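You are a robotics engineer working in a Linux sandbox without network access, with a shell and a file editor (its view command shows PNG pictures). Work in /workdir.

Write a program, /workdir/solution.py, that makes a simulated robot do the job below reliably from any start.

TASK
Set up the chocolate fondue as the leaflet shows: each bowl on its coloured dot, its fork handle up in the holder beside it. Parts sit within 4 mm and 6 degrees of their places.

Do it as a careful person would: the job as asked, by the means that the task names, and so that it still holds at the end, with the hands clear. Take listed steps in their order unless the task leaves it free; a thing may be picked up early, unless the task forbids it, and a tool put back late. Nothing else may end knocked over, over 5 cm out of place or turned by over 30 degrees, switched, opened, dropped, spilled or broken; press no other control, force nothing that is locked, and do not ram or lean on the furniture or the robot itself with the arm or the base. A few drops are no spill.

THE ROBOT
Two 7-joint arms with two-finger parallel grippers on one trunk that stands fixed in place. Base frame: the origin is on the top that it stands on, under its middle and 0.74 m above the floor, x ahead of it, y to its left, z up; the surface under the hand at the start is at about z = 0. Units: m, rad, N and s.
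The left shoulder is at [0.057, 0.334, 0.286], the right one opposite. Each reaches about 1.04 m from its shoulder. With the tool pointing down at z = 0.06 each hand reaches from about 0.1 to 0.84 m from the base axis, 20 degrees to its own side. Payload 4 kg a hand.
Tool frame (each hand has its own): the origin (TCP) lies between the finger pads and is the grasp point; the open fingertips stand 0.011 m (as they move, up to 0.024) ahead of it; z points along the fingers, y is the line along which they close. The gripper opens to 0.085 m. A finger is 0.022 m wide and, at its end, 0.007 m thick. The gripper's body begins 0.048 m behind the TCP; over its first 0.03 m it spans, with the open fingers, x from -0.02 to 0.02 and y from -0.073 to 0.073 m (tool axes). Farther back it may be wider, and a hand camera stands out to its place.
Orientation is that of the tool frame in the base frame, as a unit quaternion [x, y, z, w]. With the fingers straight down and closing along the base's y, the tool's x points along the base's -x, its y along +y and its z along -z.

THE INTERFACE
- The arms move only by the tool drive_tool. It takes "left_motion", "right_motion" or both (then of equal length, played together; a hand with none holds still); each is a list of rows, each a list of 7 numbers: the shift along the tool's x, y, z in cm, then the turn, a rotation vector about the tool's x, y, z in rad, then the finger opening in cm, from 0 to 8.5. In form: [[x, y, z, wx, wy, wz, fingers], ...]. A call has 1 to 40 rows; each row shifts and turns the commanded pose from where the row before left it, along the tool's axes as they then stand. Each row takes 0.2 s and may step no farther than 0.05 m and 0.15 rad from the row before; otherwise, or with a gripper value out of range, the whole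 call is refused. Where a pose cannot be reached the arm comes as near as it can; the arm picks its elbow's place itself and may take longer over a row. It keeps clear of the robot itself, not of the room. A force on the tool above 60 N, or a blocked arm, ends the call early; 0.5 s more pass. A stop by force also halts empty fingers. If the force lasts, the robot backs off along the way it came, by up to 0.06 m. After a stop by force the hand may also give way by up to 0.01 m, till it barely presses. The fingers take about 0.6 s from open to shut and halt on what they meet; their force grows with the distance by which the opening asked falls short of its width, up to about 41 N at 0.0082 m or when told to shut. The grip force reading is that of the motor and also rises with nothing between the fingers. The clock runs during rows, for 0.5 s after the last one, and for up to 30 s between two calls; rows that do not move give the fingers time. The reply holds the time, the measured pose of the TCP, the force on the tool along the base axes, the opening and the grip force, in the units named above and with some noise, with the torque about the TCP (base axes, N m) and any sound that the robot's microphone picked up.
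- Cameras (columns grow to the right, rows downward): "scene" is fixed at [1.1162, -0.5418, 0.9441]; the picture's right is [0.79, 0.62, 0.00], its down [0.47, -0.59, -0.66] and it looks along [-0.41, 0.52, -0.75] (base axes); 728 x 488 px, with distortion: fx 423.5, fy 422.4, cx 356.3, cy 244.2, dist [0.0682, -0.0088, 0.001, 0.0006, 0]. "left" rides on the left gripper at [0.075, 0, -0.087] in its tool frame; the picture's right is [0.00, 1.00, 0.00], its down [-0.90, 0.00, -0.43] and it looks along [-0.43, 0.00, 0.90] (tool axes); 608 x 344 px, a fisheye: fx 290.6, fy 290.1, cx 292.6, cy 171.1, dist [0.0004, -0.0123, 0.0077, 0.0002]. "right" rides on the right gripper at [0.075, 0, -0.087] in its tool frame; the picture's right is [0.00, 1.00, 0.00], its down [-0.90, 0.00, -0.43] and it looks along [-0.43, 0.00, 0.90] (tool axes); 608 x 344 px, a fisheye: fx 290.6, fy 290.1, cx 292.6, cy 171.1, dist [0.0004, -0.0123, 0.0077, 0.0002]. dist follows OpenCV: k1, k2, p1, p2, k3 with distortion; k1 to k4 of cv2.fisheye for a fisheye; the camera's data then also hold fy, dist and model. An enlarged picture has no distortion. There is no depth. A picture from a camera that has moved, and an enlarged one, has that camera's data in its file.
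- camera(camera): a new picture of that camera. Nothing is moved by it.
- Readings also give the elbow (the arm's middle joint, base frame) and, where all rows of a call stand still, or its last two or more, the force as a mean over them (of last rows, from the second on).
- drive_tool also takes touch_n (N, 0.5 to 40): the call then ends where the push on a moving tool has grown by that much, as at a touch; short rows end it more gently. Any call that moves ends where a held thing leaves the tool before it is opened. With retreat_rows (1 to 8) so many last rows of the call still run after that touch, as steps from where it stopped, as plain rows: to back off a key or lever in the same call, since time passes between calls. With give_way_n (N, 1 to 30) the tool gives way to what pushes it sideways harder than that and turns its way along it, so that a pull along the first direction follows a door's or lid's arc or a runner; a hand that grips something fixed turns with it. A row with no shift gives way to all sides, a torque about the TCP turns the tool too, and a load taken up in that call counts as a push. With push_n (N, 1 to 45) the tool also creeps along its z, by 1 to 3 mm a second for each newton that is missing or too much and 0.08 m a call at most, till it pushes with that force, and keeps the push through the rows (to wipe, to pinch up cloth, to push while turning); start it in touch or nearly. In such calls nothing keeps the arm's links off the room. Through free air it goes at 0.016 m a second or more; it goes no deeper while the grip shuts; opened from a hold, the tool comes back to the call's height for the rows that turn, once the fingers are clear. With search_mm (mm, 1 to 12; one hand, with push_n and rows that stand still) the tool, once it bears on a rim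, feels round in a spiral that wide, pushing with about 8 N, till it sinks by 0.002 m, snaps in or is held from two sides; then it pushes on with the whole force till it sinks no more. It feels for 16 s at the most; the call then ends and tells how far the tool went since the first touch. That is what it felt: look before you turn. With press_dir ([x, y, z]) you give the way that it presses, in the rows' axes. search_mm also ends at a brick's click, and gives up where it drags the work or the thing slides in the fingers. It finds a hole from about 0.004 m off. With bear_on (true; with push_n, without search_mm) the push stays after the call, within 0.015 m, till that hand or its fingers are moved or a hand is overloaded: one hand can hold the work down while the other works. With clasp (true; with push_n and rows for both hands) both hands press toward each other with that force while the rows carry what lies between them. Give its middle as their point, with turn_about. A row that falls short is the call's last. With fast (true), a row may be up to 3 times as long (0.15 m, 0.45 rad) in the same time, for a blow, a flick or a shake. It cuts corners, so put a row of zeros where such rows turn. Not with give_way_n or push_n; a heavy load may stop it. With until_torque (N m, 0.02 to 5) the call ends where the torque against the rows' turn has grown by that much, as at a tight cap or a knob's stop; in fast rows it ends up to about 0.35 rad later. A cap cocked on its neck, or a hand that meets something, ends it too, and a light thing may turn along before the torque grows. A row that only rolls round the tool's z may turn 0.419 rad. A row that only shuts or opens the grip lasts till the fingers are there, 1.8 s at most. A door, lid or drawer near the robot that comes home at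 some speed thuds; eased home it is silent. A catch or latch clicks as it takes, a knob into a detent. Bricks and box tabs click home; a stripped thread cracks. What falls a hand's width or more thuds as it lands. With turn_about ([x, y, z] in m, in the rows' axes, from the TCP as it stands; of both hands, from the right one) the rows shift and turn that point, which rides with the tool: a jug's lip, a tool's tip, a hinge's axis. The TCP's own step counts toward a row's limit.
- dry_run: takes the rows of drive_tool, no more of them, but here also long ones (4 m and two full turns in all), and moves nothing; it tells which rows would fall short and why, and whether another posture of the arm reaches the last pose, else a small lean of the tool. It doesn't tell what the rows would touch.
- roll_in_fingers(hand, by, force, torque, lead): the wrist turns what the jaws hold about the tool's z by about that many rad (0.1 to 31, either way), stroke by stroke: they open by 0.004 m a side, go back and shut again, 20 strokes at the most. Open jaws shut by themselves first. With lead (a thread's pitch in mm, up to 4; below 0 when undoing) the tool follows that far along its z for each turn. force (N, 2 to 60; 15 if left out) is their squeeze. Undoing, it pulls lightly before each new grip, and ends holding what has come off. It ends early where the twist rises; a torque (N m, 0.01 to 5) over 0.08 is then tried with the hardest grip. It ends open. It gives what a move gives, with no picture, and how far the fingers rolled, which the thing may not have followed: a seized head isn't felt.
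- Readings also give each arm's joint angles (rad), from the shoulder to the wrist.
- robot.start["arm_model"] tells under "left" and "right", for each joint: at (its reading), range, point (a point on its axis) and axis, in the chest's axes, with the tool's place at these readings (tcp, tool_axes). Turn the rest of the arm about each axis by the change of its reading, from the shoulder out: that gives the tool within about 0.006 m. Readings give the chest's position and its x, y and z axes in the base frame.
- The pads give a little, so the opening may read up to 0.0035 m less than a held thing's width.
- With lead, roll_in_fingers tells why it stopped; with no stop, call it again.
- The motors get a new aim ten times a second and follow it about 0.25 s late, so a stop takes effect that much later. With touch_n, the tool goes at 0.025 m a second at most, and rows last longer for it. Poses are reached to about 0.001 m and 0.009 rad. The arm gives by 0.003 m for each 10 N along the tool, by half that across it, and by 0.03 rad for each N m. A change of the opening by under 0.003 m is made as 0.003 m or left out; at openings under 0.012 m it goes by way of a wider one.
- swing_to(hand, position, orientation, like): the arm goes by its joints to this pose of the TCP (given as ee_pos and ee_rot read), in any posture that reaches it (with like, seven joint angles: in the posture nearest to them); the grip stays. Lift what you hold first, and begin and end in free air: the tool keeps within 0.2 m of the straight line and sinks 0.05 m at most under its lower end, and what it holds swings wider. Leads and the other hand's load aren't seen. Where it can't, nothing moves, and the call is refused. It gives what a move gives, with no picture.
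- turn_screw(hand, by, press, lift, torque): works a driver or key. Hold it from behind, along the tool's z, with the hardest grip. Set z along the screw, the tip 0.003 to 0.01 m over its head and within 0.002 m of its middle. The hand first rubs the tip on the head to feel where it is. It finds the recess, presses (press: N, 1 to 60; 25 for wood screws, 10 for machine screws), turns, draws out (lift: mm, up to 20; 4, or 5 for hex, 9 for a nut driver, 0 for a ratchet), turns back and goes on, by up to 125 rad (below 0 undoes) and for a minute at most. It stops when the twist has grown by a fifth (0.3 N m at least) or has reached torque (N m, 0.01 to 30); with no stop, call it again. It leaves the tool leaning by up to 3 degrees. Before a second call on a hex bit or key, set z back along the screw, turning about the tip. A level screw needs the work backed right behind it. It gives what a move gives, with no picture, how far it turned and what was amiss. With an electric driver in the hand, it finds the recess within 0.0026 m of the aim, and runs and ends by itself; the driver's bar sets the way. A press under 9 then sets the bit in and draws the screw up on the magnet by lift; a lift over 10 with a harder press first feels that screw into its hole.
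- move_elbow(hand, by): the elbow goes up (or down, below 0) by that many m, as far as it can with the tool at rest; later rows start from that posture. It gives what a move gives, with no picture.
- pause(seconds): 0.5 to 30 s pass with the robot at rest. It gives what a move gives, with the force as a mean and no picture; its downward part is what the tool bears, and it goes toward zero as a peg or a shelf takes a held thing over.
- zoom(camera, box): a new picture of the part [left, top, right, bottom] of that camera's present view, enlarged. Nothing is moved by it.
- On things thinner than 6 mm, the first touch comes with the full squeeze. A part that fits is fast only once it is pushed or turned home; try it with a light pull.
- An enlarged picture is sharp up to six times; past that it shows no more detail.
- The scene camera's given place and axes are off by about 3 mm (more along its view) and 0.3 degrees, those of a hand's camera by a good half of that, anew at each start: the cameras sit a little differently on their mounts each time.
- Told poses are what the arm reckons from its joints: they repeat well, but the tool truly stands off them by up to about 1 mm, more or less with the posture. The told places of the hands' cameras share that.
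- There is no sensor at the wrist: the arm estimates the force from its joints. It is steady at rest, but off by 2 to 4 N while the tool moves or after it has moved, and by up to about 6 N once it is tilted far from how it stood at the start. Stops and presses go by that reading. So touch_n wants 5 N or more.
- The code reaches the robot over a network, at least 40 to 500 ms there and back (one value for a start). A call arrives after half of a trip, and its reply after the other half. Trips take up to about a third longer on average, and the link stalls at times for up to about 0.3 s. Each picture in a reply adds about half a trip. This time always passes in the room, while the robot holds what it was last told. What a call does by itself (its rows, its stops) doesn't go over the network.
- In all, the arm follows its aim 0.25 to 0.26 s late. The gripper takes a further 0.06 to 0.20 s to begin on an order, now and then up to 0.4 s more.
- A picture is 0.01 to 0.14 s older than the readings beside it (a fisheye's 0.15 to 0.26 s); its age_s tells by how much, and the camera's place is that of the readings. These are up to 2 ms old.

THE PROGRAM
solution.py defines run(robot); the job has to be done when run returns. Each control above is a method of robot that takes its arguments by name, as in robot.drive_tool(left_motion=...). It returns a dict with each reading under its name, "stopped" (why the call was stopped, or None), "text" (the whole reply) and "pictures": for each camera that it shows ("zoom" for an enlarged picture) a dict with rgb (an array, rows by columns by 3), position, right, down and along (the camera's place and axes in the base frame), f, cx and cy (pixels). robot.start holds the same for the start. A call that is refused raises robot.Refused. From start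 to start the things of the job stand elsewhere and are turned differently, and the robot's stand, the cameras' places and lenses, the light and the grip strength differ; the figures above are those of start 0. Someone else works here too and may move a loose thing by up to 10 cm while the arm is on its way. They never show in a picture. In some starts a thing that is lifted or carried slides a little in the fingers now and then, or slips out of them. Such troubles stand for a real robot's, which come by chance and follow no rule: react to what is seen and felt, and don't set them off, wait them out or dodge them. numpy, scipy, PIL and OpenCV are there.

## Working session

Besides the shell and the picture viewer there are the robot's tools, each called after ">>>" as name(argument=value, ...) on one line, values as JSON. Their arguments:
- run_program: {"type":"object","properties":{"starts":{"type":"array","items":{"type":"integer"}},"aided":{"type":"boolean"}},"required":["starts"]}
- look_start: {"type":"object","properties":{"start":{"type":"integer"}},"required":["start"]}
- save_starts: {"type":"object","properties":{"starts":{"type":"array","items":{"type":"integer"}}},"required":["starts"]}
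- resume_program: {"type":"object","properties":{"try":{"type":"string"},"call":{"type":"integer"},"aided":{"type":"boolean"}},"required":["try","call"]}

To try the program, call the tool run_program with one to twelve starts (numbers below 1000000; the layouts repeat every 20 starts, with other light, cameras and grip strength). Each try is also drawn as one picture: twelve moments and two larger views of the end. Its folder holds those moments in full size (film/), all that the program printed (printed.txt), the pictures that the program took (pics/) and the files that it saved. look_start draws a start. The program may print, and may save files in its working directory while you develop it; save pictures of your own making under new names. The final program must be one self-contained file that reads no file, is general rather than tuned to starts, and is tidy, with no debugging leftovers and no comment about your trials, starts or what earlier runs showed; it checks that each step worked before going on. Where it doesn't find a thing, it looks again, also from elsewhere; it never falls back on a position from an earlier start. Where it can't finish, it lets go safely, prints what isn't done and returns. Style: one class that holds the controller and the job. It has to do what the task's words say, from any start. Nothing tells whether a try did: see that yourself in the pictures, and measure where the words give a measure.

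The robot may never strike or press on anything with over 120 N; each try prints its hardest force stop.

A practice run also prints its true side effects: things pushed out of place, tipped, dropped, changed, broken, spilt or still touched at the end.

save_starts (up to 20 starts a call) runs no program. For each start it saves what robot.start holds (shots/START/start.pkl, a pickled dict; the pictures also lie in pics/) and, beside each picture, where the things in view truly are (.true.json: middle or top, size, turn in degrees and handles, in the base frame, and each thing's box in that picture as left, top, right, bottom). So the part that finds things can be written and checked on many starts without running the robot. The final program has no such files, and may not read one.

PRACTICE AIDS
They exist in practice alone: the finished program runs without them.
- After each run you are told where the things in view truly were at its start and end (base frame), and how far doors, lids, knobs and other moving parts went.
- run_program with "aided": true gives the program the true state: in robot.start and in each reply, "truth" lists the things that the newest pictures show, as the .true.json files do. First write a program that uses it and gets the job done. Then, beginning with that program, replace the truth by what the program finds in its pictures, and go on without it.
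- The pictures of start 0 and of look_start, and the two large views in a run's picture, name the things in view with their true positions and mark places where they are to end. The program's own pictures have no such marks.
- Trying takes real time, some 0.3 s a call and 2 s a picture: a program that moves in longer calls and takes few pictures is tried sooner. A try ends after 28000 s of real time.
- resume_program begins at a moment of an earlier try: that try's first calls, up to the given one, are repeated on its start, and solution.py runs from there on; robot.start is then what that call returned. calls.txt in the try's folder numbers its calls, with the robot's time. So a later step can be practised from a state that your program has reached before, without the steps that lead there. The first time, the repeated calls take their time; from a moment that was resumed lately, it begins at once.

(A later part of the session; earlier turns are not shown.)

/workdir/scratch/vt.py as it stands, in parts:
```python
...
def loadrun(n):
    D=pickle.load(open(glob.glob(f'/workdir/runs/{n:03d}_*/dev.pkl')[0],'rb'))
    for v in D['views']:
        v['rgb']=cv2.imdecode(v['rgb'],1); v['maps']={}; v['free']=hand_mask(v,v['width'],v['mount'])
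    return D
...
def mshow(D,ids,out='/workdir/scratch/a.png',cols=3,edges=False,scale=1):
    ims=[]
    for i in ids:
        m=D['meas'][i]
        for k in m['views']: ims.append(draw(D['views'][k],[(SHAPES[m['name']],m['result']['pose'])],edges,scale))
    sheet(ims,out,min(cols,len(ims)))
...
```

>>> run_program(starts=[0], aided=true)

```text
start 0: the program ran to its end; ended at 1044 s after 480 calls; force stops 0; side effects: none; picture: runs/008_start0/film.png
truly, at the start (base frame, m): fondue board middle [0.55, -0.007, 0.032], turned 94.0 degrees; black leg middle [0.75, -0.308, 0.049], turned 92.0 degrees; black leg middle [0.749, -0.261, 0.049], turned 92.0 degrees; black leg middle [0.747, -0.214, 0.049], turned 92.0 degrees; pink tealight middle [0.614, -0.4, 0.013], turned 92.0 degrees; pot ring middle [0.635, -0.272, 0.01], turned 92.0 degrees; fondue pot middle [0.721, -0.397, 0.036], turned 92.0 degrees; red dip bowl middle [0.742, 0.414, 0.023], turned 81.0 degrees; red fondue fork middle [0.65, 0.285, 0.023], turned 82.0 degrees; green dip bowl middle [0.689, 0.358, 0.023], turned 81.0 degrees; green fondue fork middle [0.641, 0.225, 0.023], turned 82.0 degrees; yellow dip bowl middle [0.65, 0.429, 0.023], turned 81.0 degrees; yellow fondue fork middle [0.655, 0.314, 0.023], turned 82.0 degrees; blue dip bowl middle [0.597, 0.372, 0.023], turned 81.0 degrees; blue fondue fork middle [0.645, 0.255, 0.023], turned 82.0 degrees; fondue set leaflet middle [0.297, -0.069, 0.133], turned 93.0 degrees
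truly, at the end (base frame, m): fondue board middle [0.55, -0.007, 0.032], turned 94.0 degrees; black leg middle [0.495, -0.012, 0.062], turned 97.0 degrees; black leg middle [0.581, -0.053, 0.062], turned 111.0 degrees; black leg middle [0.575, 0.043, 0.062], turned 96.0 degrees; pink tealight middle [0.551, -0.007, 0.026], turned 82.0 degrees; pot ring middle [0.543, -0.008, 0.098], turned 94.0 degrees; fondue pot middle [0.55, -0.009, 0.105], turned 128.0 degrees; red dip bowl middle [0.598, -0.115, 0.036], turned 40.0 degrees; red fondue fork middle [0.634, -0.064, 0.103], turned -26.0 degrees; green dip bowl middle [0.52, -0.123, 0.038], turned -79.0 degrees; green fondue fork middle [0.639, 0.228, 0.023], turned 81.0 degrees; yellow dip bowl middle [0.502, 0.101, 0.036], turned 74.0 degrees; yellow fondue fork middle [0.472, 0.064, 0.103], turned -24.0 degrees; blue dip bowl middle [0.582, 0.106, 0.038], turned 132.0 degrees; blue fondue fork middle [0.645, 0.259, 0.025], turned 81.0 degrees; fork tray middle [0.659, 0.336, 0.012], turned 81.0 degrees
red bowl: the left arm finds no free way
red bowl: the left arm finds no free way
red bowl: the left arm finds no free way
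red bowl: the left arm finds no free way
red bowl: the left arm finds no free way
green fork: the left arm finds no free way
green fork: the left arm finds no free way
green fork: the left arm finds no free way
green fork: the left arm finds no free way
green fork: the left arm finds no free way
red fork: the red fork doesn't stand in its place
red fork: there is no room to grip the red fork
red fork: there is no room to grip the red fork
red fork: there is no room to grip the red fork
red fork: there is no room to grip the red fork
yellow fork: the yellow fork doesn't stand in its place
yellow fork: the right arm finds no free way
yellow fork: there is no room to grip the yellow fork
yellow fork: there is no room to grip the yellow fork
yellow fork: there is no room to grip the yellow fork
blue fork: the right arm finds no free way
^^^^^^^^^^^^^^^^^^^^^^^^^
  File "solution.py", line 1243, in attempt
    step()
    ~~~~^^
  File "solution.py", line 1270, in <lambda>
    self.attempt(name, lambda: self.install(name), 5)
                               ~~~~~~~~~~~~^^^^^^
  File "solution.py", line 1310, in g
    t=time.process_time(); r=f(self,*a,**k)
                             ~^^^^^^^^^^^^^
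  File "solution.py", line 1261, in install
    hand = self.pick(name)
  File "solution.py", line 1310, in g
    t=time.process_time(); r=f(self,*a,**k)
                             ~^^^^^^^^^^^^^
  File "solution.py", line 1111, in pick
    hand, held_at = self.reach_for(name)
                    ~~~~~~~~~~~~~~^^^^^^
  File "solution.py", line 1084, in reach_for
    first = "left" if self.pose[name][1, 3] > self.pose["board"][1, 3] else "right"
                                              ~~~~~~~~~^^^^^^^^^
KeyError: 'board'
```

```bash
cd /workdir; wc -l src/*; L=runs/008_start0/log.txt; grep -n "calib\|real" $L; awk '/INSTALL tealight/,/INSTALL leg 2/' $L | cut -c1-150;  awk '/INSTALL ring/,/INSTALL red bowl/' $L | grep -v "drive. [0-9]*  " | grep -v "drive . [0-9]*  " | cut -c1-150
```

```text
  227 src/a_shapes.py
  286 src/b_vision.py
  148 src/c_body.py
   67 src/d_parts.py
  550 src/e_job.py
 1278 total
17:  31.6 #13 calib left [-2.11, -0.89, -0.42] [-0.1, 0.13, 0.09] [550.2, -7.4, -0.0] [0.03, 0.01, 4.33]
65:  61.6 #25 calib right [-0.9, 1.52, 1.01] [-0.15, -0.03, 0.0] [550.0, -6.3, 0.0] [0.01, 0.01, 4.68]
1061:1044.2 #480 real 1109.6097164154053 cpu 149.471238246
  68.0 #29 INSTALL tealight
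  68.0 #29 PICK tealight
  68.0 #29    elbow right [-0.15, 0.81, 0.28, 1.01, -0.46, 1.52, -0.97]
  68.0 #29  plan right tealight 0.3s ('lean', 0.0, 'x', [0.71, -0.71, -0.01])
  75.7 #30    drive r 10  [615.0, -398.0, 104.0] err [-0.6, 0.8, -0.7] 0.003 w85.3 F [-0.3, 1.6, 1.6] 
  75.7 #31   m56 tealight [12] e0.70 p1.00 s0.88 d [-2.5, -0.3, 0.7] [0.0, 0.0, 0.0] err[-1.2, 1.1, -0.5] tilt 0
  75.7 #31   m57 pot [12] e0.89 p0.98 s0.47 d [-2.1, 0.4, 0.1] [0.0, -0.0, 0.0] err[-0.0, 1.3, -1.4] tilt 0
  77.5 #32    drive r 1  [615.0, -399.0, 105.0] err [0.6, 0.0, 0.2] 0.002 w51.8 F [0.6, 0.6, 1.8] 
  79.0 #33    drive r 4  [613.0, -399.0, 65.0] err [-0.3, 0.0, -0.7] 0.006 w51.8 F [0.0, 0.0, 2.0] 
  81.1 #34    drive r 7 {'touch_n': 9} [613.0, -400.0, 48.0] err [0.3, -0.4, 0.4] 0.005 w51.8 F [-1.1, 0.7, 1.0] 
  82.7 #35    drive r 5 {'touch_n': 9} [612.0, -400.0, 35.0] err [-0.7, -0.4, -0.2] 0.002 w51.8 F [0.9, 0.2, 1.7] 
  84.0 #36    drive r 1  [612.0, -400.0, 36.0] err [0.1, -0.1, 0.3] 0.002 w37.4 F [0.9, 0.3, 1.7] 
  85.9 #37    drive r 6  [612.0, -399.0, 76.0] err [0.3, 0.9, 0.3] 0.003 w37.4 F [-0.1, 1.0, 0.5] 
  85.9 #37 PUT right tealight
  91.4 #38    drive r 23  [549.0, -7.0, 75.0] err [-0.8, -0.6, 0.7] 0.006 w37.4 F [0.1, 1.1, 1.4] [0.7, 0.9, 0.3, 1.3, -0.3, 1.0, -1.4]
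  91.4 #39   m58 tealight [13] e0.67 p1.00 s0.76 d [-0.0, 0.0, 0.8] [0.2, 0.3, 0.0] err[-0.7, 1.3, 0.4] tilt 0
  91.4 #39   m59 board [13] e0.90 p0.50 s0.31 d [-0.3, -0.2, 0.4] [0.0, 0.0, -0.0] err[-0.2, 0.5, -0.1] tilt 0
  93.6 #40    drive r 4  [550.0, -6.0, 66.0] err [0.9, 0.1, 0.1] 0.005 w37.4 F [-0.6, 0.9, 0.8] 
  94.8 #41    drive r 3  [549.0, -7.0, 61.0] err [-0.3, -0.5, -0.2] 0.004 w37.4 F [-0.8, 2.3, 2.5] 
  96.1 #42    drive r 3  [549.0, -6.0, 57.0] err [-0.2, 0.6, -0.4] 0.004 w37.4 F [-0.4, 0.3, 3.1] 
  98.6 #43    stopped: stopped in row 8 (right hand): the force on the tool changed by as much as was asked; the commanded pose now l
  98.6 #43    drive r 8 {'touch_n': 7} [550.0, -6.0, 49.0] err [-0.0, 0.5, 5.7] 0.006 w37.4 F [0.4, 0.0, 1.5] 
  99.9 #44    drive r 1  [550.0, -6.0, 49.0] err [0.0, 0.0, -0.1] 0.003 w52.6 F [0.9, 0.1, 0.8] 
 101.8 #45    drive r 6  [550.0, -6.0, 89.0] err [0.5, -0.2, 0.3] 0.000 w52.6 F [-0.4, 0.5, -0.3] 
 101.8 #45 CHECK right tealight
 102.9 #46    drive r 1  [550.0, -6.0, 89.0] err [-0.1, 0.1, 0.0] 0.000 w85.3 F [-0.7, 0.4, -0.4] 
 104.4 #47    drive r 4  [540.0, 9.0, 136.0] err [0.2, -0.3, -0.1] 0.005 w85.3 F [0.9, 0.2, 0.2] 
 104.4 #48   m60 board [14] e0.92 p0.75 s0.65 d [0.2, -0.1, -0.8] [-0.0, -0.0, 0.0] err[-0.1, 0.3, -0.9] tilt 0
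 104.4 #48   m61 tealight [14] e0.78 p1.00 s0.99 d [0.5, -0.1, -0.0] [1.0, 0.5, 0.0] err[-0.7, 0.6, 0.6] tilt 0
 104.4 #48 INSTALL leg 1
 104.4 #48 PICK leg 1
 104.4 #48    elbow right [0.77, 0.81, 0.32, 1.22, -0.26, 1.15, -1.49]
 104.4 #48  plan right leg 1 0.3s ('lean', 9.7, 'x', [0.49, -0.85, 0.17])
 108.4 #49    drive r 11  [745.0, -294.0, 146.0] err [-0.1, 0.2, 0.2] 0.008 w85.3 F [0.7, 0.3, 1.8] 
 108.4 #50   m62 leg 1 [15] e0.73 p0.85 s0.80 d [-2.1, -0.5, -0.0] [0.0, 0.0, 0.0] err[0.4, 1.4, -1.9] tilt 0
 108.4 #50   m63 leg 2 [15] e0.66 p0.82 s0.81 d [-2.3, -0.9, -0.2] [-0.0, 0.1, 0.0] err[-0.3, 1.3, -1.3] tilt 0
 108.4 #50   m64 leg 3 [15] e0.72 p0.72 s0.79 d [-1.9, -0.6, -0.3] [0.0, -0.1, 0.0] err[-0.3, 1.8, -2.0] tilt 0
 108.4 #50   m65 pot [15] e0.83 p0.87 s0.95 d [0.6, -0.4, 0.7] [-0.1, 0.0, -0.0] err[0.6, 1.0, -0.7] tilt 0
 110.7 #51    drive r 1  [745.0, -294.0, 146.0] err [0.2, -0.0, 0.3] 0.003 w25.6 F [0.7, 1.2, 2.2] 
 112.1 #52    drive r 4  [747.0, -301.0, 106.0] err [0.4, 0.1, -0.0] 0.006 w25.6 F [-0.7, 2.2, 2.1] 
 114.2 #53    drive r 7 {'touch_n': 9} [748.0, -304.0, 88.0] err [0.0, -0.4, 0.0] 0.006 w25.6 F [-0.2, 1.9, 1.8] 
 115.9 #54    drive r 5 {'touch_n': 9} [749.0, -304.0, 77.0] err [-0.5, 0.5, 0.3] 0.005 w25.6 F [0.9, 1.4, 2.7] 
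 117.0 #55    drive r 1  [749.0, -305.0, 77.0] err [0.1, -0.1, 0.2] 0.000 w11.9 F [0.9, 1.3, 2.9] 
 118.9 #56    drive r 6  [749.0, -305.0, 116.0] err [0.2, -0.8, -0.5] 0.000 w11.9 F [-0.2, 1.1, -2.1] 
 118.9 #56 PUT right leg 1
 123.4 #57    drive r 19  [493.0, -10.0, 126.0] err [-0.5, 0.2, -0.2] 0.003 w11.9 F [1.0, 0.1, 0.6] [1.0, 0.7, 0.4, 1.4, -0.1, 1.0, -1.6]
 123.4 #58   m66 leg 1 [16] e0.80 p0.90 s0.67 d [0.2, -0.7, 0.1] [-0.5, -0.1, -0.0] err[-0.3, 1.5, -0.9] tilt 0
 123.4 #58   m67 board [16] e0.72 p0.00 s0.23 d [-0.3, 0.5, 0.3] [0.0, -0.0, 0.0] err[-0.3, 0.9, -0.6] tilt 0
 125.6 #59    drive r 4  [493.0, -9.0, 118.0] err [-0.7, 0.1, -0.9] 0.008 w11.9 F [0.1, 0.4, 0.3] 
 126.9 #60    drive r 3  [493.0, -10.0, 114.0] err [0.1, -0.4, 0.6] 0.005 w11.9 F [0.2, 1.1, 0.4] 
 128.2 #61    drive r 3  [493.0, -9.0, 110.0] err [-0.4, -0.1, -0.2] 0.005 w11.9 F [0.7, 0.2, 0.5] 
 131.3 #62    stopped: stopped in row 12 (right hand): the force on the tool changed by as much as was asked; the commanded pose now 
 131.3 #62    drive r 12 {'touch_n': 7} [493.0, -9.0, 90.0] err [-0.3, 0.3, 4.3] 0.005 w11.9 F [-0.3, -0.6, 3.1] 
 132.6 #63    drive r 1  [493.0, -9.0, 90.0] err [0.0, 0.0, -0.1] 0.000 w25.6 F [-0.2, -0.5, 2.7] 
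 134.5 #64    drive r 6  [494.0, -9.0, 130.0] err [0.5, -0.4, 0.0] 0.002 w25.6 F [0.0, 1.1, 0.1] 
 134.5 #64 CHECK right leg 1
 135.8 #65    drive r 1  [494.0, -9.0, 130.0] err [0.2, 0.1, 0.2] 0.000 w85.3 F [-0.2, 1.0, 0.1] 
 137.3 #66    drive r 4  [474.0, 23.0, 168.0] err [-0.4, 0.2, 0.1] 0.008 w85.3 F [0.8, 1.4, -0.1] 
 137.3 #67   m68 board [17] e0.92 p0.74 s0.65 d [0.4, 0.2, 0.3] [0.0, -0.0, 0.0] err[0.1, 1.1, -0.2] tilt 0
 137.3 #67   m69 leg 1 [17] e0.89 p0.30 s0.90 d [2.6, -0.9, -0.0] [-0.4, -1.1, 0.0] err[0.9, 0.8, -1.3] tilt 0
 140.5 #68    drive r 9  [505.0, -20.0, 174.0] err [-0.1, 0.1, -0.5] 0.003 w85.3 F [0.1, 1.2, 0.5] 
 140.5 #69   m70 board [17, 18] e0.80 p0.60 s0.64 d [0.2, -0.3, -0.7] [-0.0, -0.0, -0.1] err[0.2, 0.8, -1.0] tilt 0
 140.5 #69   m71 leg 1 [17, 18] e0.78 p0.58 s0.92 d [2.5, -0.4, 0.2] [0.3, -1.1, 0.0] err[0.9, 0.8, -1.1] tilt 0
 140.5 #69 INSTALL leg 2
 220.2 #117 INSTALL ring
 220.2 #117 PICK ring
 220.2 #117    elbow right [0.53, 0.9, 0.18, 0.92, -0.44, 1.39, -1.37]
 220.2 #117  plan right ring 0.2s ('lean', 0.0, 'x', [0.16, -0.99, -0.02])
 224.4 #119   m92 ring [28] e0.75 p0.99 s0.98 d [-0.2, -0.5, 0.6] [0.0, 0.1, -0.1] err[1.3, 0.3, -0.0] tilt 0
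 229.9 #122    drive r 7 {'touch_n': 9} [687.0, -265.0, 44.0] err [-0.6, 0.2, -0.2] 0.005 w25.9 F [0.8, 1.0, 2.4] 
 231.6 #123    drive r 5 {'touch_n': 9} [688.0, -266.0, 32.0] err [0.5, -0.9, -0.1] 0.005 w25.9 F [-1.2, 0.6, 1.8] 
 234.8 #125 PUT right ring
 239.1 #127   m93 ring [29] e0.65 p0.78 s0.62 d [-0.3, -0.0, 0.5] [-0.2, 0.1, 0.5] err[0.6, 0.4, 1.5] tilt 1
 239.1 #127   m94 ring [29] e0.65 p0.76 s0.62 d [-0.4, -0.1, 0.4] [-0.4, 0.2, 0.5] err[0.5, 0.3, 1.4] tilt 1
 239.1 #127   m95 board [29] e0.86 p0.49 s0.55 d [0.1, 0.0, 0.3] [-0.0, 0.0, -0.1] err[0.1, 1.0, -0.7] tilt 0
 246.8 #131    stopped: stopped in row 10 (right hand): the force on the tool changed by as much as was asked; the commanded pose now 
 246.8 #131    drive r 10 {'touch_n': 7} [595.0, 3.0, 120.0] err [1.0, 0.3, 6.5] 0.005 w7.2 F [-0.1, 0.6, 1.1] 
 249.8 #133 CHECK right ring
 253.0 #136   m96 board [30] e0.87 p0.74 s0.76 d [0.1, -0.8, -0.3] [0.0, -0.0, -0.0] err[0.2, 0.2, -1.0] tilt 0
 253.0 #136   m97 ring [30] e0.74 p0.63 s0.98 d [-0.4, -1.1, 0.0] [0.2, -0.2, 0.1] err[0.2, -0.5, 0.9] tilt 0
 253.0 #136 INSTALL pot
 253.0 #136 PICK pot
 253.0 #136    elbow right [0.79, 0.77, 0.39, 1.07, -0.27, 1.35, -1.83]
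 253.0 #136  plan right pot 0.4s ('lean', 0.0, 'x', [0.0, -1.0, -0.01])
 257.6 #138   m98 pot [31] e0.90 p0.97 s0.92 d [-0.5, 0.8, 0.2] [0.0, 0.1, 0.0] err[0.2, 1.8, -0.5] tilt 0
 262.9 #141    drive r 7 {'touch_n': 9} [677.0, -396.0, 78.0] err [0.1, -0.9, 0.2] 0.007 w28.1 F [-0.5, 0.3, -0.1] 
 264.6 #142    drive r 5 {'touch_n': 9} [676.0, -395.0, 66.0] err [-0.3, 0.1, -0.1] 0.008 w28.1 F [1.2, 0.3, 0.9] 
 267.8 #144 PUT right pot
 272.9 #146   m99 pot [32] e0.69 p0.71 s0.64 d [-1.1, 1.2, -1.6] [0.6, 0.5, 0.1] err[-0.1, 2.0, -1.4] tilt 1
 272.9 #146   m100 board [32] e0.82 p0.49 s0.48 d [-0.2, 0.5, 0.2] [-0.0, -0.0, 0.0] err[0.1, 0.7, -0.8] tilt 0
 281.8 #150    stopped: stopped in row 17 (right hand): the force on the tool changed by as much as was asked; the commanded pose now 
 281.8 #150    drive r 17 {'touch_n': 7} [515.0, -32.0, 136.0] err [0.5, -0.2, 3.9] 0.012 w8.6 F [1.7, 1.2, 0.0] 
 284.7 #152 CHECK right pot
 288.0 #155   m101 board [33] e0.90 p0.91 s0.66 d [0.7, 0.5, 0.4] [0.0, -0.0, -0.0] err[0.8, 1.2, -0.4] tilt 0
 288.0 #155   m102 pot [33] e0.88 p0.97 s0.96 d [-0.2, -0.8, 1.3] [0.2, 0.5, 0.0] err[0.7, 2.0, -0.1] tilt 0
 288.0 #155 INSTALL green bowl
 288.0 #155 PICK green bowl
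 292.2 #156    elbow left [-0.33, 0.18, -0.09, 1.69, 0.01, 1.28, -1.34]
 292.2 #156  plan left green bowl 0.4s ('lean', 0.0, 'x', [0.0, 1.0, -0.01])
 295.5 #158   m103 green bowl [34] e0.86 p0.97 s0.99 d [0.5, -0.7, 0.5] [-0.1, 0.0, -0.0] err[0.5, -1.1, -0.9] tilt 0
 295.5 #158   m104 red bowl [34] e0.80 p0.91 s0.99 d [0.1, -0.6, 0.8] [0.0, -0.0, -0.0] err[0.2, -0.0, -1.7] tilt 0
 295.5 #158   m105 yellow bowl [34] e0.85 p0.99 s0.99 d [0.4, -0.5, -0.0] [-0.0, 0.0, 0.0] err[0.1, -0.9, -1.0] tilt 0
 295.5 #158   m106 blue bowl [34] e0.80 p1.00 s0.99 d [0.4, -0.8, 0.6] [-0.0, 0.0, 0.0] err[0.4, -0.6, -2.0] tilt 0
 295.5 #158   m107 red fork [34] e0.72 p0.90 s0.70 d [1.0, -0.7, 0.3] [-0.0, -0.0, -0.3] err[0.8, -1.3, 0.2] tilt 90
 295.5 #158   m108 yellow fork [34] e0.74 p0.99 s0.86 d [0.9, -1.9, 0.4] [-0.0, 0.0, 0.2] err[0.5, -1.0, -0.8] tilt 90
 295.5 #158   m109 blue fork [34] e0.78 p1.00 s0.74 d [2.6, -0.2, 0.1] [-0.0, -0.0, -0.6] err[2.7, -0.9, -0.1] tilt 90
 301.2 #161    drive l 7 {'touch_n': 9} [690.0, 357.0, 49.0] err [0.4, 0.3, -0.6] 0.003 w68.4 F [0.1, -0.1, 0.0] 
 302.9 #162    drive l 5 {'touch_n': 9} [690.0, 357.0, 38.0] err [0.2, 0.1, 0.2] 0.003 w68.4 F [0.2, -0.6, 0.9] 
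 306.0 #164 PUT left green bowl
 314.4 #166   m110 green bowl [35] e0.59 p0.98 s0.69 d [0.4, -0.9, -0.2] [-0.4, -0.1, -0.0] err[0.3, -0.5, 0.1] tilt 0
 314.4 #166   m111 green bowl [35] e0.67 p0.99 s0.73 d [-0.8, 2.8, -2.2] [2.5, 1.3, 0.0] err[-0.5, 2.3, -1.9] tilt 0
 314.4 #166   m112 board [35] e0.70 p0.50 s0.26 d [0.6, -1.4, 0.7] [-0.0, 0.0, -0.2] err[1.4, -0.2, 0.3] tilt 0
 321.3 #170    stopped: stopped in row 7 (left hand): the force on the tool changed by as much as was asked; the commanded pose now li
 321.3 #170    drive l 7 {'touch_n': 7} [520.0, -124.0, 55.0] err [-0.3, -0.4, 6.1] 0.004 w54.7 F [0.4, -1.4, 0.9] 
 324.2 #172 CHECK left green bowl
 327.2 #175   m113 board [36] e0.83 p0.49 s0.35 d [-1.2, -0.2, -0.5] [0.0, 0.0, -0.0] err[0.2, -0.4, -0.2] tilt 0
 327.2 #175   m114 green bowl [36] e0.78 p0.99 s0.99 d [0.2, -0.8, -0.5] [-3.2, -2.2, -0.0] err[-0.6, 0.8, -1.2] tilt 8
 327.2 #175 INSTALL red bowl
```

View /workdir/runs/008_start0/film.png

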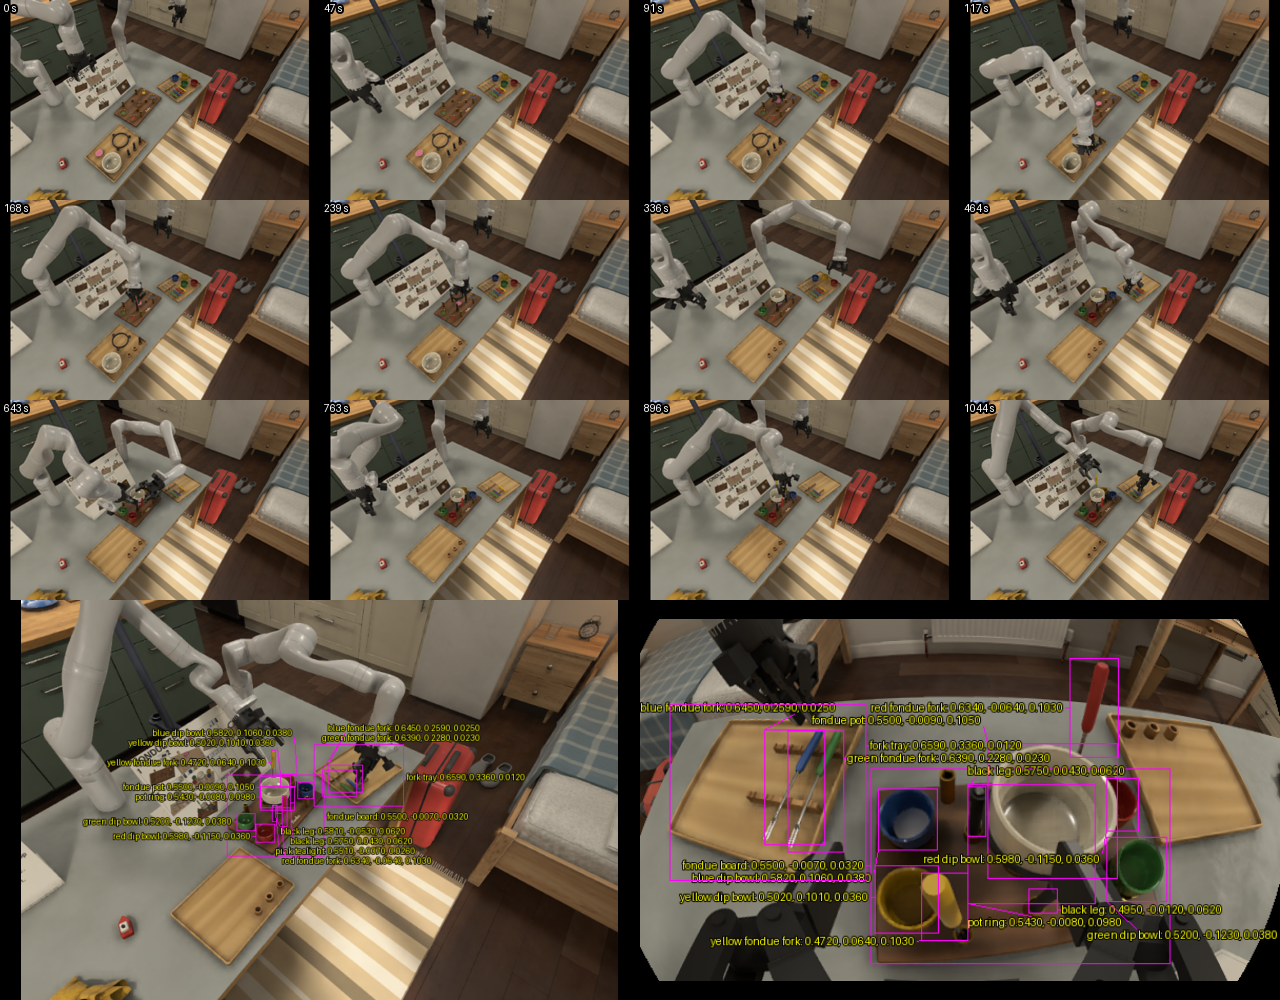

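```bash
cd /workdir; L=runs/008_start0/log.txt; awk '/INSTALL red bowl/,/INSTALL yellow bowl/' $L | grep -v "touch_n': 9" | tail -32 | cut -c1-150;  awk '/INSTALL green fork/,/INSTALL red fork/' $L | head -20 | cut -c1-150; awk '/INSTALL red fork/,/PRINT/' $L | head -42 | grep -v "touch_n': 9" | cut -c1-170
```

```text
 368.2 #192    drive l 3  [598.0, -114.0, 63.0] err [0.1, 0.1, -0.2] 0.007 w54.7 F [-0.8, -1.0, 1.4] 
 369.5 #193    drive l 3  [598.0, -114.0, 59.0] err [0.3, 0.1, -0.3] 0.004 w54.7 F [-0.6, 0.2, 0.6] 
 371.7 #194    stopped: stopped in row 7 (left hand): the force on the tool changed by as much as was asked; the commanded pose now li
 371.7 #194    drive l 7 {'touch_n': 7} [598.0, -115.0, 50.0] err [0.7, -0.8, 4.0] 0.009 w54.7 F [1.8, -3.0, 1.8] 
 372.8 #195    drive l 1  [598.0, -114.0, 50.0] err [-0.5, 0.7, -0.1] 0.010 w68.8 F [0.7, -0.3, 1.1] 
 374.6 #196    drive l 6  [598.0, -114.0, 91.0] err [-0.3, -0.2, 0.8] 0.003 w68.8 F [0.4, -0.1, 1.7] 
 374.6 #196 CHECK left red bowl
 375.7 #197    drive l 1  [598.0, -114.0, 90.0] err [0.1, 0.3, -1.0] 0.008 w85.3 F [0.2, -0.7, 2.3] 
 375.7 #197    elbow left [0.55, 1.1, -0.23, 0.76, 0.06, 1.22, 1.08]
 375.7 #197    elbow left [0.55, 1.1, -0.23, 0.76, 0.06, 1.22, 1.08]
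 375.7 #197 PRINT red bowl: the left arm finds no free way
 375.7 #197 INSTALL red bowl
 375.7 #197 PICK red bowl
 375.7 #197    elbow left [0.55, 1.1, -0.23, 0.76, 0.06, 1.22, 1.08]
 375.7 #197    elbow left [0.55, 1.1, -0.23, 0.76, 0.06, 1.22, 1.08]
 375.7 #197 PRINT red bowl: the left arm finds no free way
 375.7 #197 INSTALL red bowl
 375.7 #197 PICK red bowl
 375.7 #197    elbow left [0.55, 1.1, -0.23, 0.76, 0.06, 1.22, 1.08]
 375.7 #197    elbow left [0.55, 1.1, -0.23, 0.76, 0.06, 1.22, 1.08]
 375.7 #197 PRINT red bowl: the left arm finds no free way
 375.7 #197 INSTALL red bowl
 375.7 #197 PICK red bowl
 375.7 #197    elbow left [0.55, 1.1, -0.23, 0.76, 0.06, 1.22, 1.08]
 375.7 #197    elbow left [0.55, 1.1, -0.23, 0.76, 0.06, 1.22, 1.08]
 375.7 #197 PRINT red bowl: the left arm finds no free way
 375.7 #197 INSTALL red bowl
 375.7 #197 PICK red bowl
 375.7 #197    elbow left [0.55, 1.1, -0.23, 0.76, 0.06, 1.22, 1.08]
 375.7 #197    elbow left [0.55, 1.1, -0.23, 0.76, 0.06, 1.22, 1.08]
 375.7 #197 PRINT red bowl: the left arm finds no free way
 375.7 #197 INSTALL yellow bowl
 460.0 #237 INSTALL green fork
 460.0 #237 PICK green fork
 460.0 #237    elbow left [0.38, 0.7, 0.0, 1.34, 0.0, 1.1, 0.67]
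 460.0 #237  plan left green fork 0.2s ('lean', 96.9, 'x', [0.98, -0.18, 0.1])
 464.2 #238    drive l 12  [699.0, 194.0, 107.0] err [0.1, -0.2, -1.4] 0.010 w85.3 F [0.7, -0.9, 0.3] 
 464.2 #239   m137 green fork [47] e0.73 p0.79 s0.97 d [0.8, 0.9, -0.1] [-0.0, -0.0, -0.1] err[0.3, 1.4, -0.4] tilt 90
 464.2 #239   m138 red fork [47] e0.75 p0.97 s0.96 d [-0.4, -0.3, 0.1] [0.0, -0.1, 0.9] err[0.6, -0.4, 0.4] tilt 90
 464.2 #239   m139 yellow fork [47] e0.83 p0.99 s0.68 d [-2.2, 1.3, 0.2] [0.0, -0.0, 0.2] err[0.3, 0.9, -0.6] tilt 90
 464.2 #239   m140 blue fork [47] e0.73 p0.92 s0.95 d [-1.9, -0.4, 0.1] [0.0, -0.0, 1.0] err[1.0, 0.2, 0.1] tilt 90
 466.4 #240    drive l 1  [699.0, 194.0, 107.0] err [-0.3, -0.6, 0.4] 0.002 w18.0 F [0.5, -0.9, 0.3] 
 467.9 #241    drive l 4  [706.0, 204.0, 70.0] err [-0.2, -0.1, -0.0] 0.008 w18.0 F [0.8, 0.3, 0.5] 
 470.1 #242    drive l 7 {'touch_n': 9} [708.0, 209.0, 52.0] err [-0.1, 0.5, -0.3] 0.005 w18.0 F [0.9, -1.4, -1.0] 
 471.8 #243    drive l 5 {'touch_n': 9} [710.0, 210.0, 41.0] err [-0.3, -0.6, 0.4] 0.005 w18.0 F [-0.2, -0.5, 0.6] 
 472.9 #244    drive l 1  [710.0, 210.0, 41.0] err [0.0, -0.1, -0.3] 0.000 w11.9 F [-0.1, -0.6, 0.0] 
 474.8 #245    drive l 6  [710.0, 210.0, 82.0] err [-0.1, 0.2, 0.7] 0.003 w11.9 F [-0.2, 0.4, -0.5] 
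 474.8 #245 PUT left green fork
 474.8 #245    elbow left [0.45, 1.0, 0.34, 1.05, -0.0, 1.03, -0.11]
 474.8 #245    elbow left [0.45, 1.0, 0.34, 1.05, -0.0, 1.03, -0.11]
 474.8 #245 PRINT green fork: the left arm finds no free way
 477.2 #246    drive l 2  [710.0, 211.0, 80.0] err [0.3, 0.4, -0.9] 0.007 w11.9 F [0.7, -0.7, -0.2] 
 581.6 #301 INSTALL red fork
 581.6 #301 PICK red fork
 583.0 #302    drive l 1  [711.0, 210.0, 80.0] err [-0.3, -0.1, -0.8] 0.002 w85.0 F [0.3, -0.1, 0.7] 
 583.0 #302    elbow left [0.38, 1.09, 0.26, 0.82, 0.03, 1.28, -0.11]
 583.0 #302  plan left red fork 0.2s ('lean', 90.0, 'x', [0.99, -0.14, -0.01])
 585.0 #303    drive l 5  [722.0, 275.0, 112.0] err [0.2, 0.7, 0.5] 0.003 w85.0 F [-0.8, -0.1, 1.2] 
 585.0 #304   m157 green fork [52] e0.75 p0.97 s0.95 d [0.2, 1.6, -0.2] [-0.0, -0.0, -0.6] err[0.8, 0.5, -0.4] tilt 90
 585.0 #304   m158 red fork [52] e0.73 p0.79 s0.97 d [0.1, 1.6, -0.0] [-0.0, -0.0, -0.8] err[0.7, 0.3, 0.0] tilt 90
 585.0 #304   m159 yellow fork [52] e0.77 p0.80 s0.95 d [-0.5, -2.0, -0.2] [-0.0, -0.0, 0.6] err[0.2, -0.6, -1.1] tilt 90
 585.0 #304   m160 blue fork [52] e0.74 p0.80 s0.96 d [0.0, 1.3, -0.1] [-0.0, -0.0, -0.8] err[0.8, -0.5, -0.4] tilt 90
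 587.2 #305    drive l 1  [723.0, 275.0, 112.0] err [-0.5, -0.2, 0.3] 0.003 w18.4 F [-0.8, 0.0, 1.1] 
 588.6 #306    drive l 4  [721.0, 274.0, 70.0] err [-0.5, 0.1, -0.8] 0.004 w18.4 F [0.2, 0.6, 1.0] 
 593.6 #309    drive l 1  [722.0, 274.0, 42.0] err [-0.1, 0.0, 1.2] 0.006 w11.5 F [0.4, -0.8, 1.3] 
 595.5 #310    drive l 6  [722.0, 274.0, 82.0] err [-0.3, -0.3, 0.3] 0.002 w11.5 F [-0.6, 0.6, 1.0] 
 595.5 #310 PUT left red fork
 603.4 #311    drive l 34  [636.0, -53.0, 241.0] err [0.2, 0.1, -0.3] 0.005 w11.5 F [1.0, 3.0, 5.4] [-0.2, 1.4, -0.9, 1.0, -0.8, 1.2, 2.1]
 606.1 #312    drive r 10  [614.0, -168.0, 246.0] err [-0.3, -0.1, 0.0] 0.002 w85.3 F [-1.2, 0.8, -0.8] 
 613.0 #314    drive r 29  [496.0, -23.0, 198.0] err [0.9, -0.4, -0.4] 0.005 w85.3 F [0.3, 2.8, 0.8] [1.7, 0.8, 0.8, 1.9, 0.8, 0.6, -2.1]
 613.0 #315   m161 red fork [53, 54] e0.80 p0.60 s0.69 d [-1.4, 0.5, 0.2] [-0.3, 0.1, -0.1] err[-0.2, 2.1, 2.0] tilt 1
 613.0 #315   m162 board [53, 54] e0.55 p0.44 s0.29 d [-1.0, 0.6, -0.3] [-0.0, -0.0, 0.1] err[-0.4, 0.3, -0.5] tilt 0
 615.7 #316    drive l 4  [636.0, -53.0, 232.0] err [0.6, 0.3, -0.6] 0.003 w11.5 F [-0.7, 0.7, 5.6] 
 617.0 #317    drive l 3  [636.0, -53.0, 228.0] err [0.3, 0.1, 0.0] 0.005 w11.5 F [0.3, 1.9, 4.0] 
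 618.2 #318    drive l 3  [635.0, -54.0, 225.0] err [-0.6, -0.7, 0.7] 0.004 w11.5 F [0.5, 2.2, 4.4] 
 623.7 #319    stopped: stopped in row 24 (left hand): the force on the tool changed by as much as was asked; the commanded pose now l
 623.7 #319    drive l 24 {'touch_n': 7} [635.0, -54.0, 178.0] err [-0.4, -0.1, 6.7] 0.003 w11.5 F [0.7, 1.4, 6.0] 
 624.8 #320    drive l 1  [635.0, -54.0, 177.0] err [0.1, 0.0, -0.2] 0.000 w18.0 F [0.7, 1.6, 5.4] 
 626.7 #321    drive l 6  [635.0, -53.0, 218.0] err [-0.3, 0.3, 0.3] 0.002 w18.0 F [0.7, 2.0, 5.7] 
 626.7 #321 CHECK left red fork
 628.1 #322    drive l 1  [635.0, -53.0, 217.0] err [-0.1, 0.0, -0.4] 0.002 w85.3 F [0.7, 2.0, 5.8] 
 628.1 #323   m163 board [55] e0.65 p0.43 s0.25 d [-1.0, 0.9, -0.1] [-0.0, 0.0, 0.2] err[-1.3, 1.2, -0.6] tilt 0
 628.1 #323   m164 red fork [55] e0.33 p-0.00 s0.67 d [1.4, 5.2, 0.9] [0.4, 0.7, 0.0] err[-1.0, -1.7, 3.1] tilt 7
 634.0 #324    drive r 22  [558.0, -197.0, 240.0] err [-0.6, -0.3, -0.2] 0.007 w85.3 F [-1.6, 3.6, -1.0] [0.4, 0.6, 1.0, 2.1, 1.6, -1.5, -0.7]
 634.0 #325   m165 board [55, 56] e0.57 p0.43 s0.28 d [-0.1, -0.0, -0.1] [-0.0, 0.0, 0.0] err[-1.4, 1.2, -0.7] tilt 0
 634.0 #325   m166 red fork [55, 56] e0.44 p0.35 s0.82 d [5.1, 12.1, 1.5] [2.3, -1.9, -0.0] err[-1.2, 2.4, 3.6] tilt 7
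 642.9 #326    drive r 35  [647.0, -167.0, 287.0] err [0.1, 0.5, -1.3] 0.006 w85.3 F [-1.9, 1.2, -1.2] [0.2, 0.9, 0.7, 0.9, 2.1, -1.8, 2.0]
 642.9 #327   m167 board [55, 56, 57] e0.62 p0.50 s0.35 d [-0.4, -0.3, -0.0] [0.0, -0.0, 0.0] err[-1.8, 0.9, -0.7] tilt 0
 642.9 #327   m168 red fork [55, 56, 57] e0.41 p0.46 s0.82 d [3.9, 10.1, 0.7] [0.9, -1.1, -0.0] err[-1.3, 2.5, 2.9] tilt 7
 642.9 #327 PRINT red fork: the red fork doesn't stand in its place
 642.9 #327 INSTALL red fork
 642.9 #327 PICK red fork
```

```bash
cd /workdir; grep "fork \[.*tilt [0-9]$" runs/008_start0/log.txt | tail -12 | cut -c1-140; python3 - <<'E'
exec(open('/workdir/scratch/vt.py').read())
D=loadrun(8); mshow(D,[103,111,114,161,164],edges=False)
E
```

```text
 956.7 #445   m398 yellow fork [100, 101] e0.38 p0.11 s0.64 d [0.3, -6.0, 0.2] [-0.0, -0.0, -2.0] err[32.9, 71.7, -93.9] tilt 7
 956.7 #445   m399 yellow fork [100, 101] e0.42 p0.63 s0.64 d [9.4, -8.1, -3.0] [0.5, -0.4, 2.4] err[-19.5, -6.1, -81.1] tilt 7
 956.7 #445   m400 yellow fork [100, 101] e0.33 p0.38 s0.55 d [0.5, 3.1, -4.0] [0.0, 0.0, 0.9] err[75.1, -2.4, -83.0] tilt 7
 974.5 #454   m401 yellow fork [104, 105] e0.17 p0.16 s0.99 d [8.7, -1.8, -0.3] [-0.2, 0.0, -0.5] err[142.7, -663.9, -79.0] tilt 7
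 974.5 #454   m402 yellow fork [104, 105] e0.68 p0.32 s0.36 d [0.0, 0.6, -0.4] [0.0, 0.1, 0.3] err[225.8, -696.0, -94.2] tilt 7
 974.5 #454   m403 yellow fork [104, 105] e0.40 p0.20 s0.79 d [0.7, -1.6, 0.9] [-0.1, 0.3, 0.7] err[121.7, -713.9, -93.5] tilt 7
 974.5 #454   m404 yellow fork [104, 105] e0.28 p0.19 s0.67 d [-0.0, -0.1, 0.0] [-0.0, -0.0, -0.1] err[185.7, -700.7, -94.0] tilt 7
 974.5 #454   m405 yellow fork [104, 105] e0.61 p0.32 s0.35 d [0.1, 0.9, -0.7] [0.0, 0.2, 0.4] err[229.6, -684.9, -79.4] tilt 7
 974.5 #454   m406 yellow fork [104, 105] e0.37 p0.23 s0.99 d [-0.7, -0.3, 0.6] [-0.1, 0.1, -0.2] err[108.0, -745.7, -78.3] tilt 7
 974.5 #454   m407 yellow fork [104, 105] e0.41 p0.27 s0.38 d [-0.1, 0.9, -0.4] [-0.0, 0.2, 0.5] err[219.1, -697.3, -79.1] tilt 7
 974.5 #454   m408 yellow fork [104, 105] e0.39 p0.22 s0.99 d [-8.3, -1.6, 2.3] [-0.6, -0.1, -3.6] err[155.7, -750.6, -77.6] tilt 7
1023.5 #475   m411 blue fork [107, 108] e0.80 p1.00 s0.69 d [-2.9, 1.1, 0.2] [-0.5, 0.3, -0.2] err[-1.9, 1.2, 0.1] tilt 0
```

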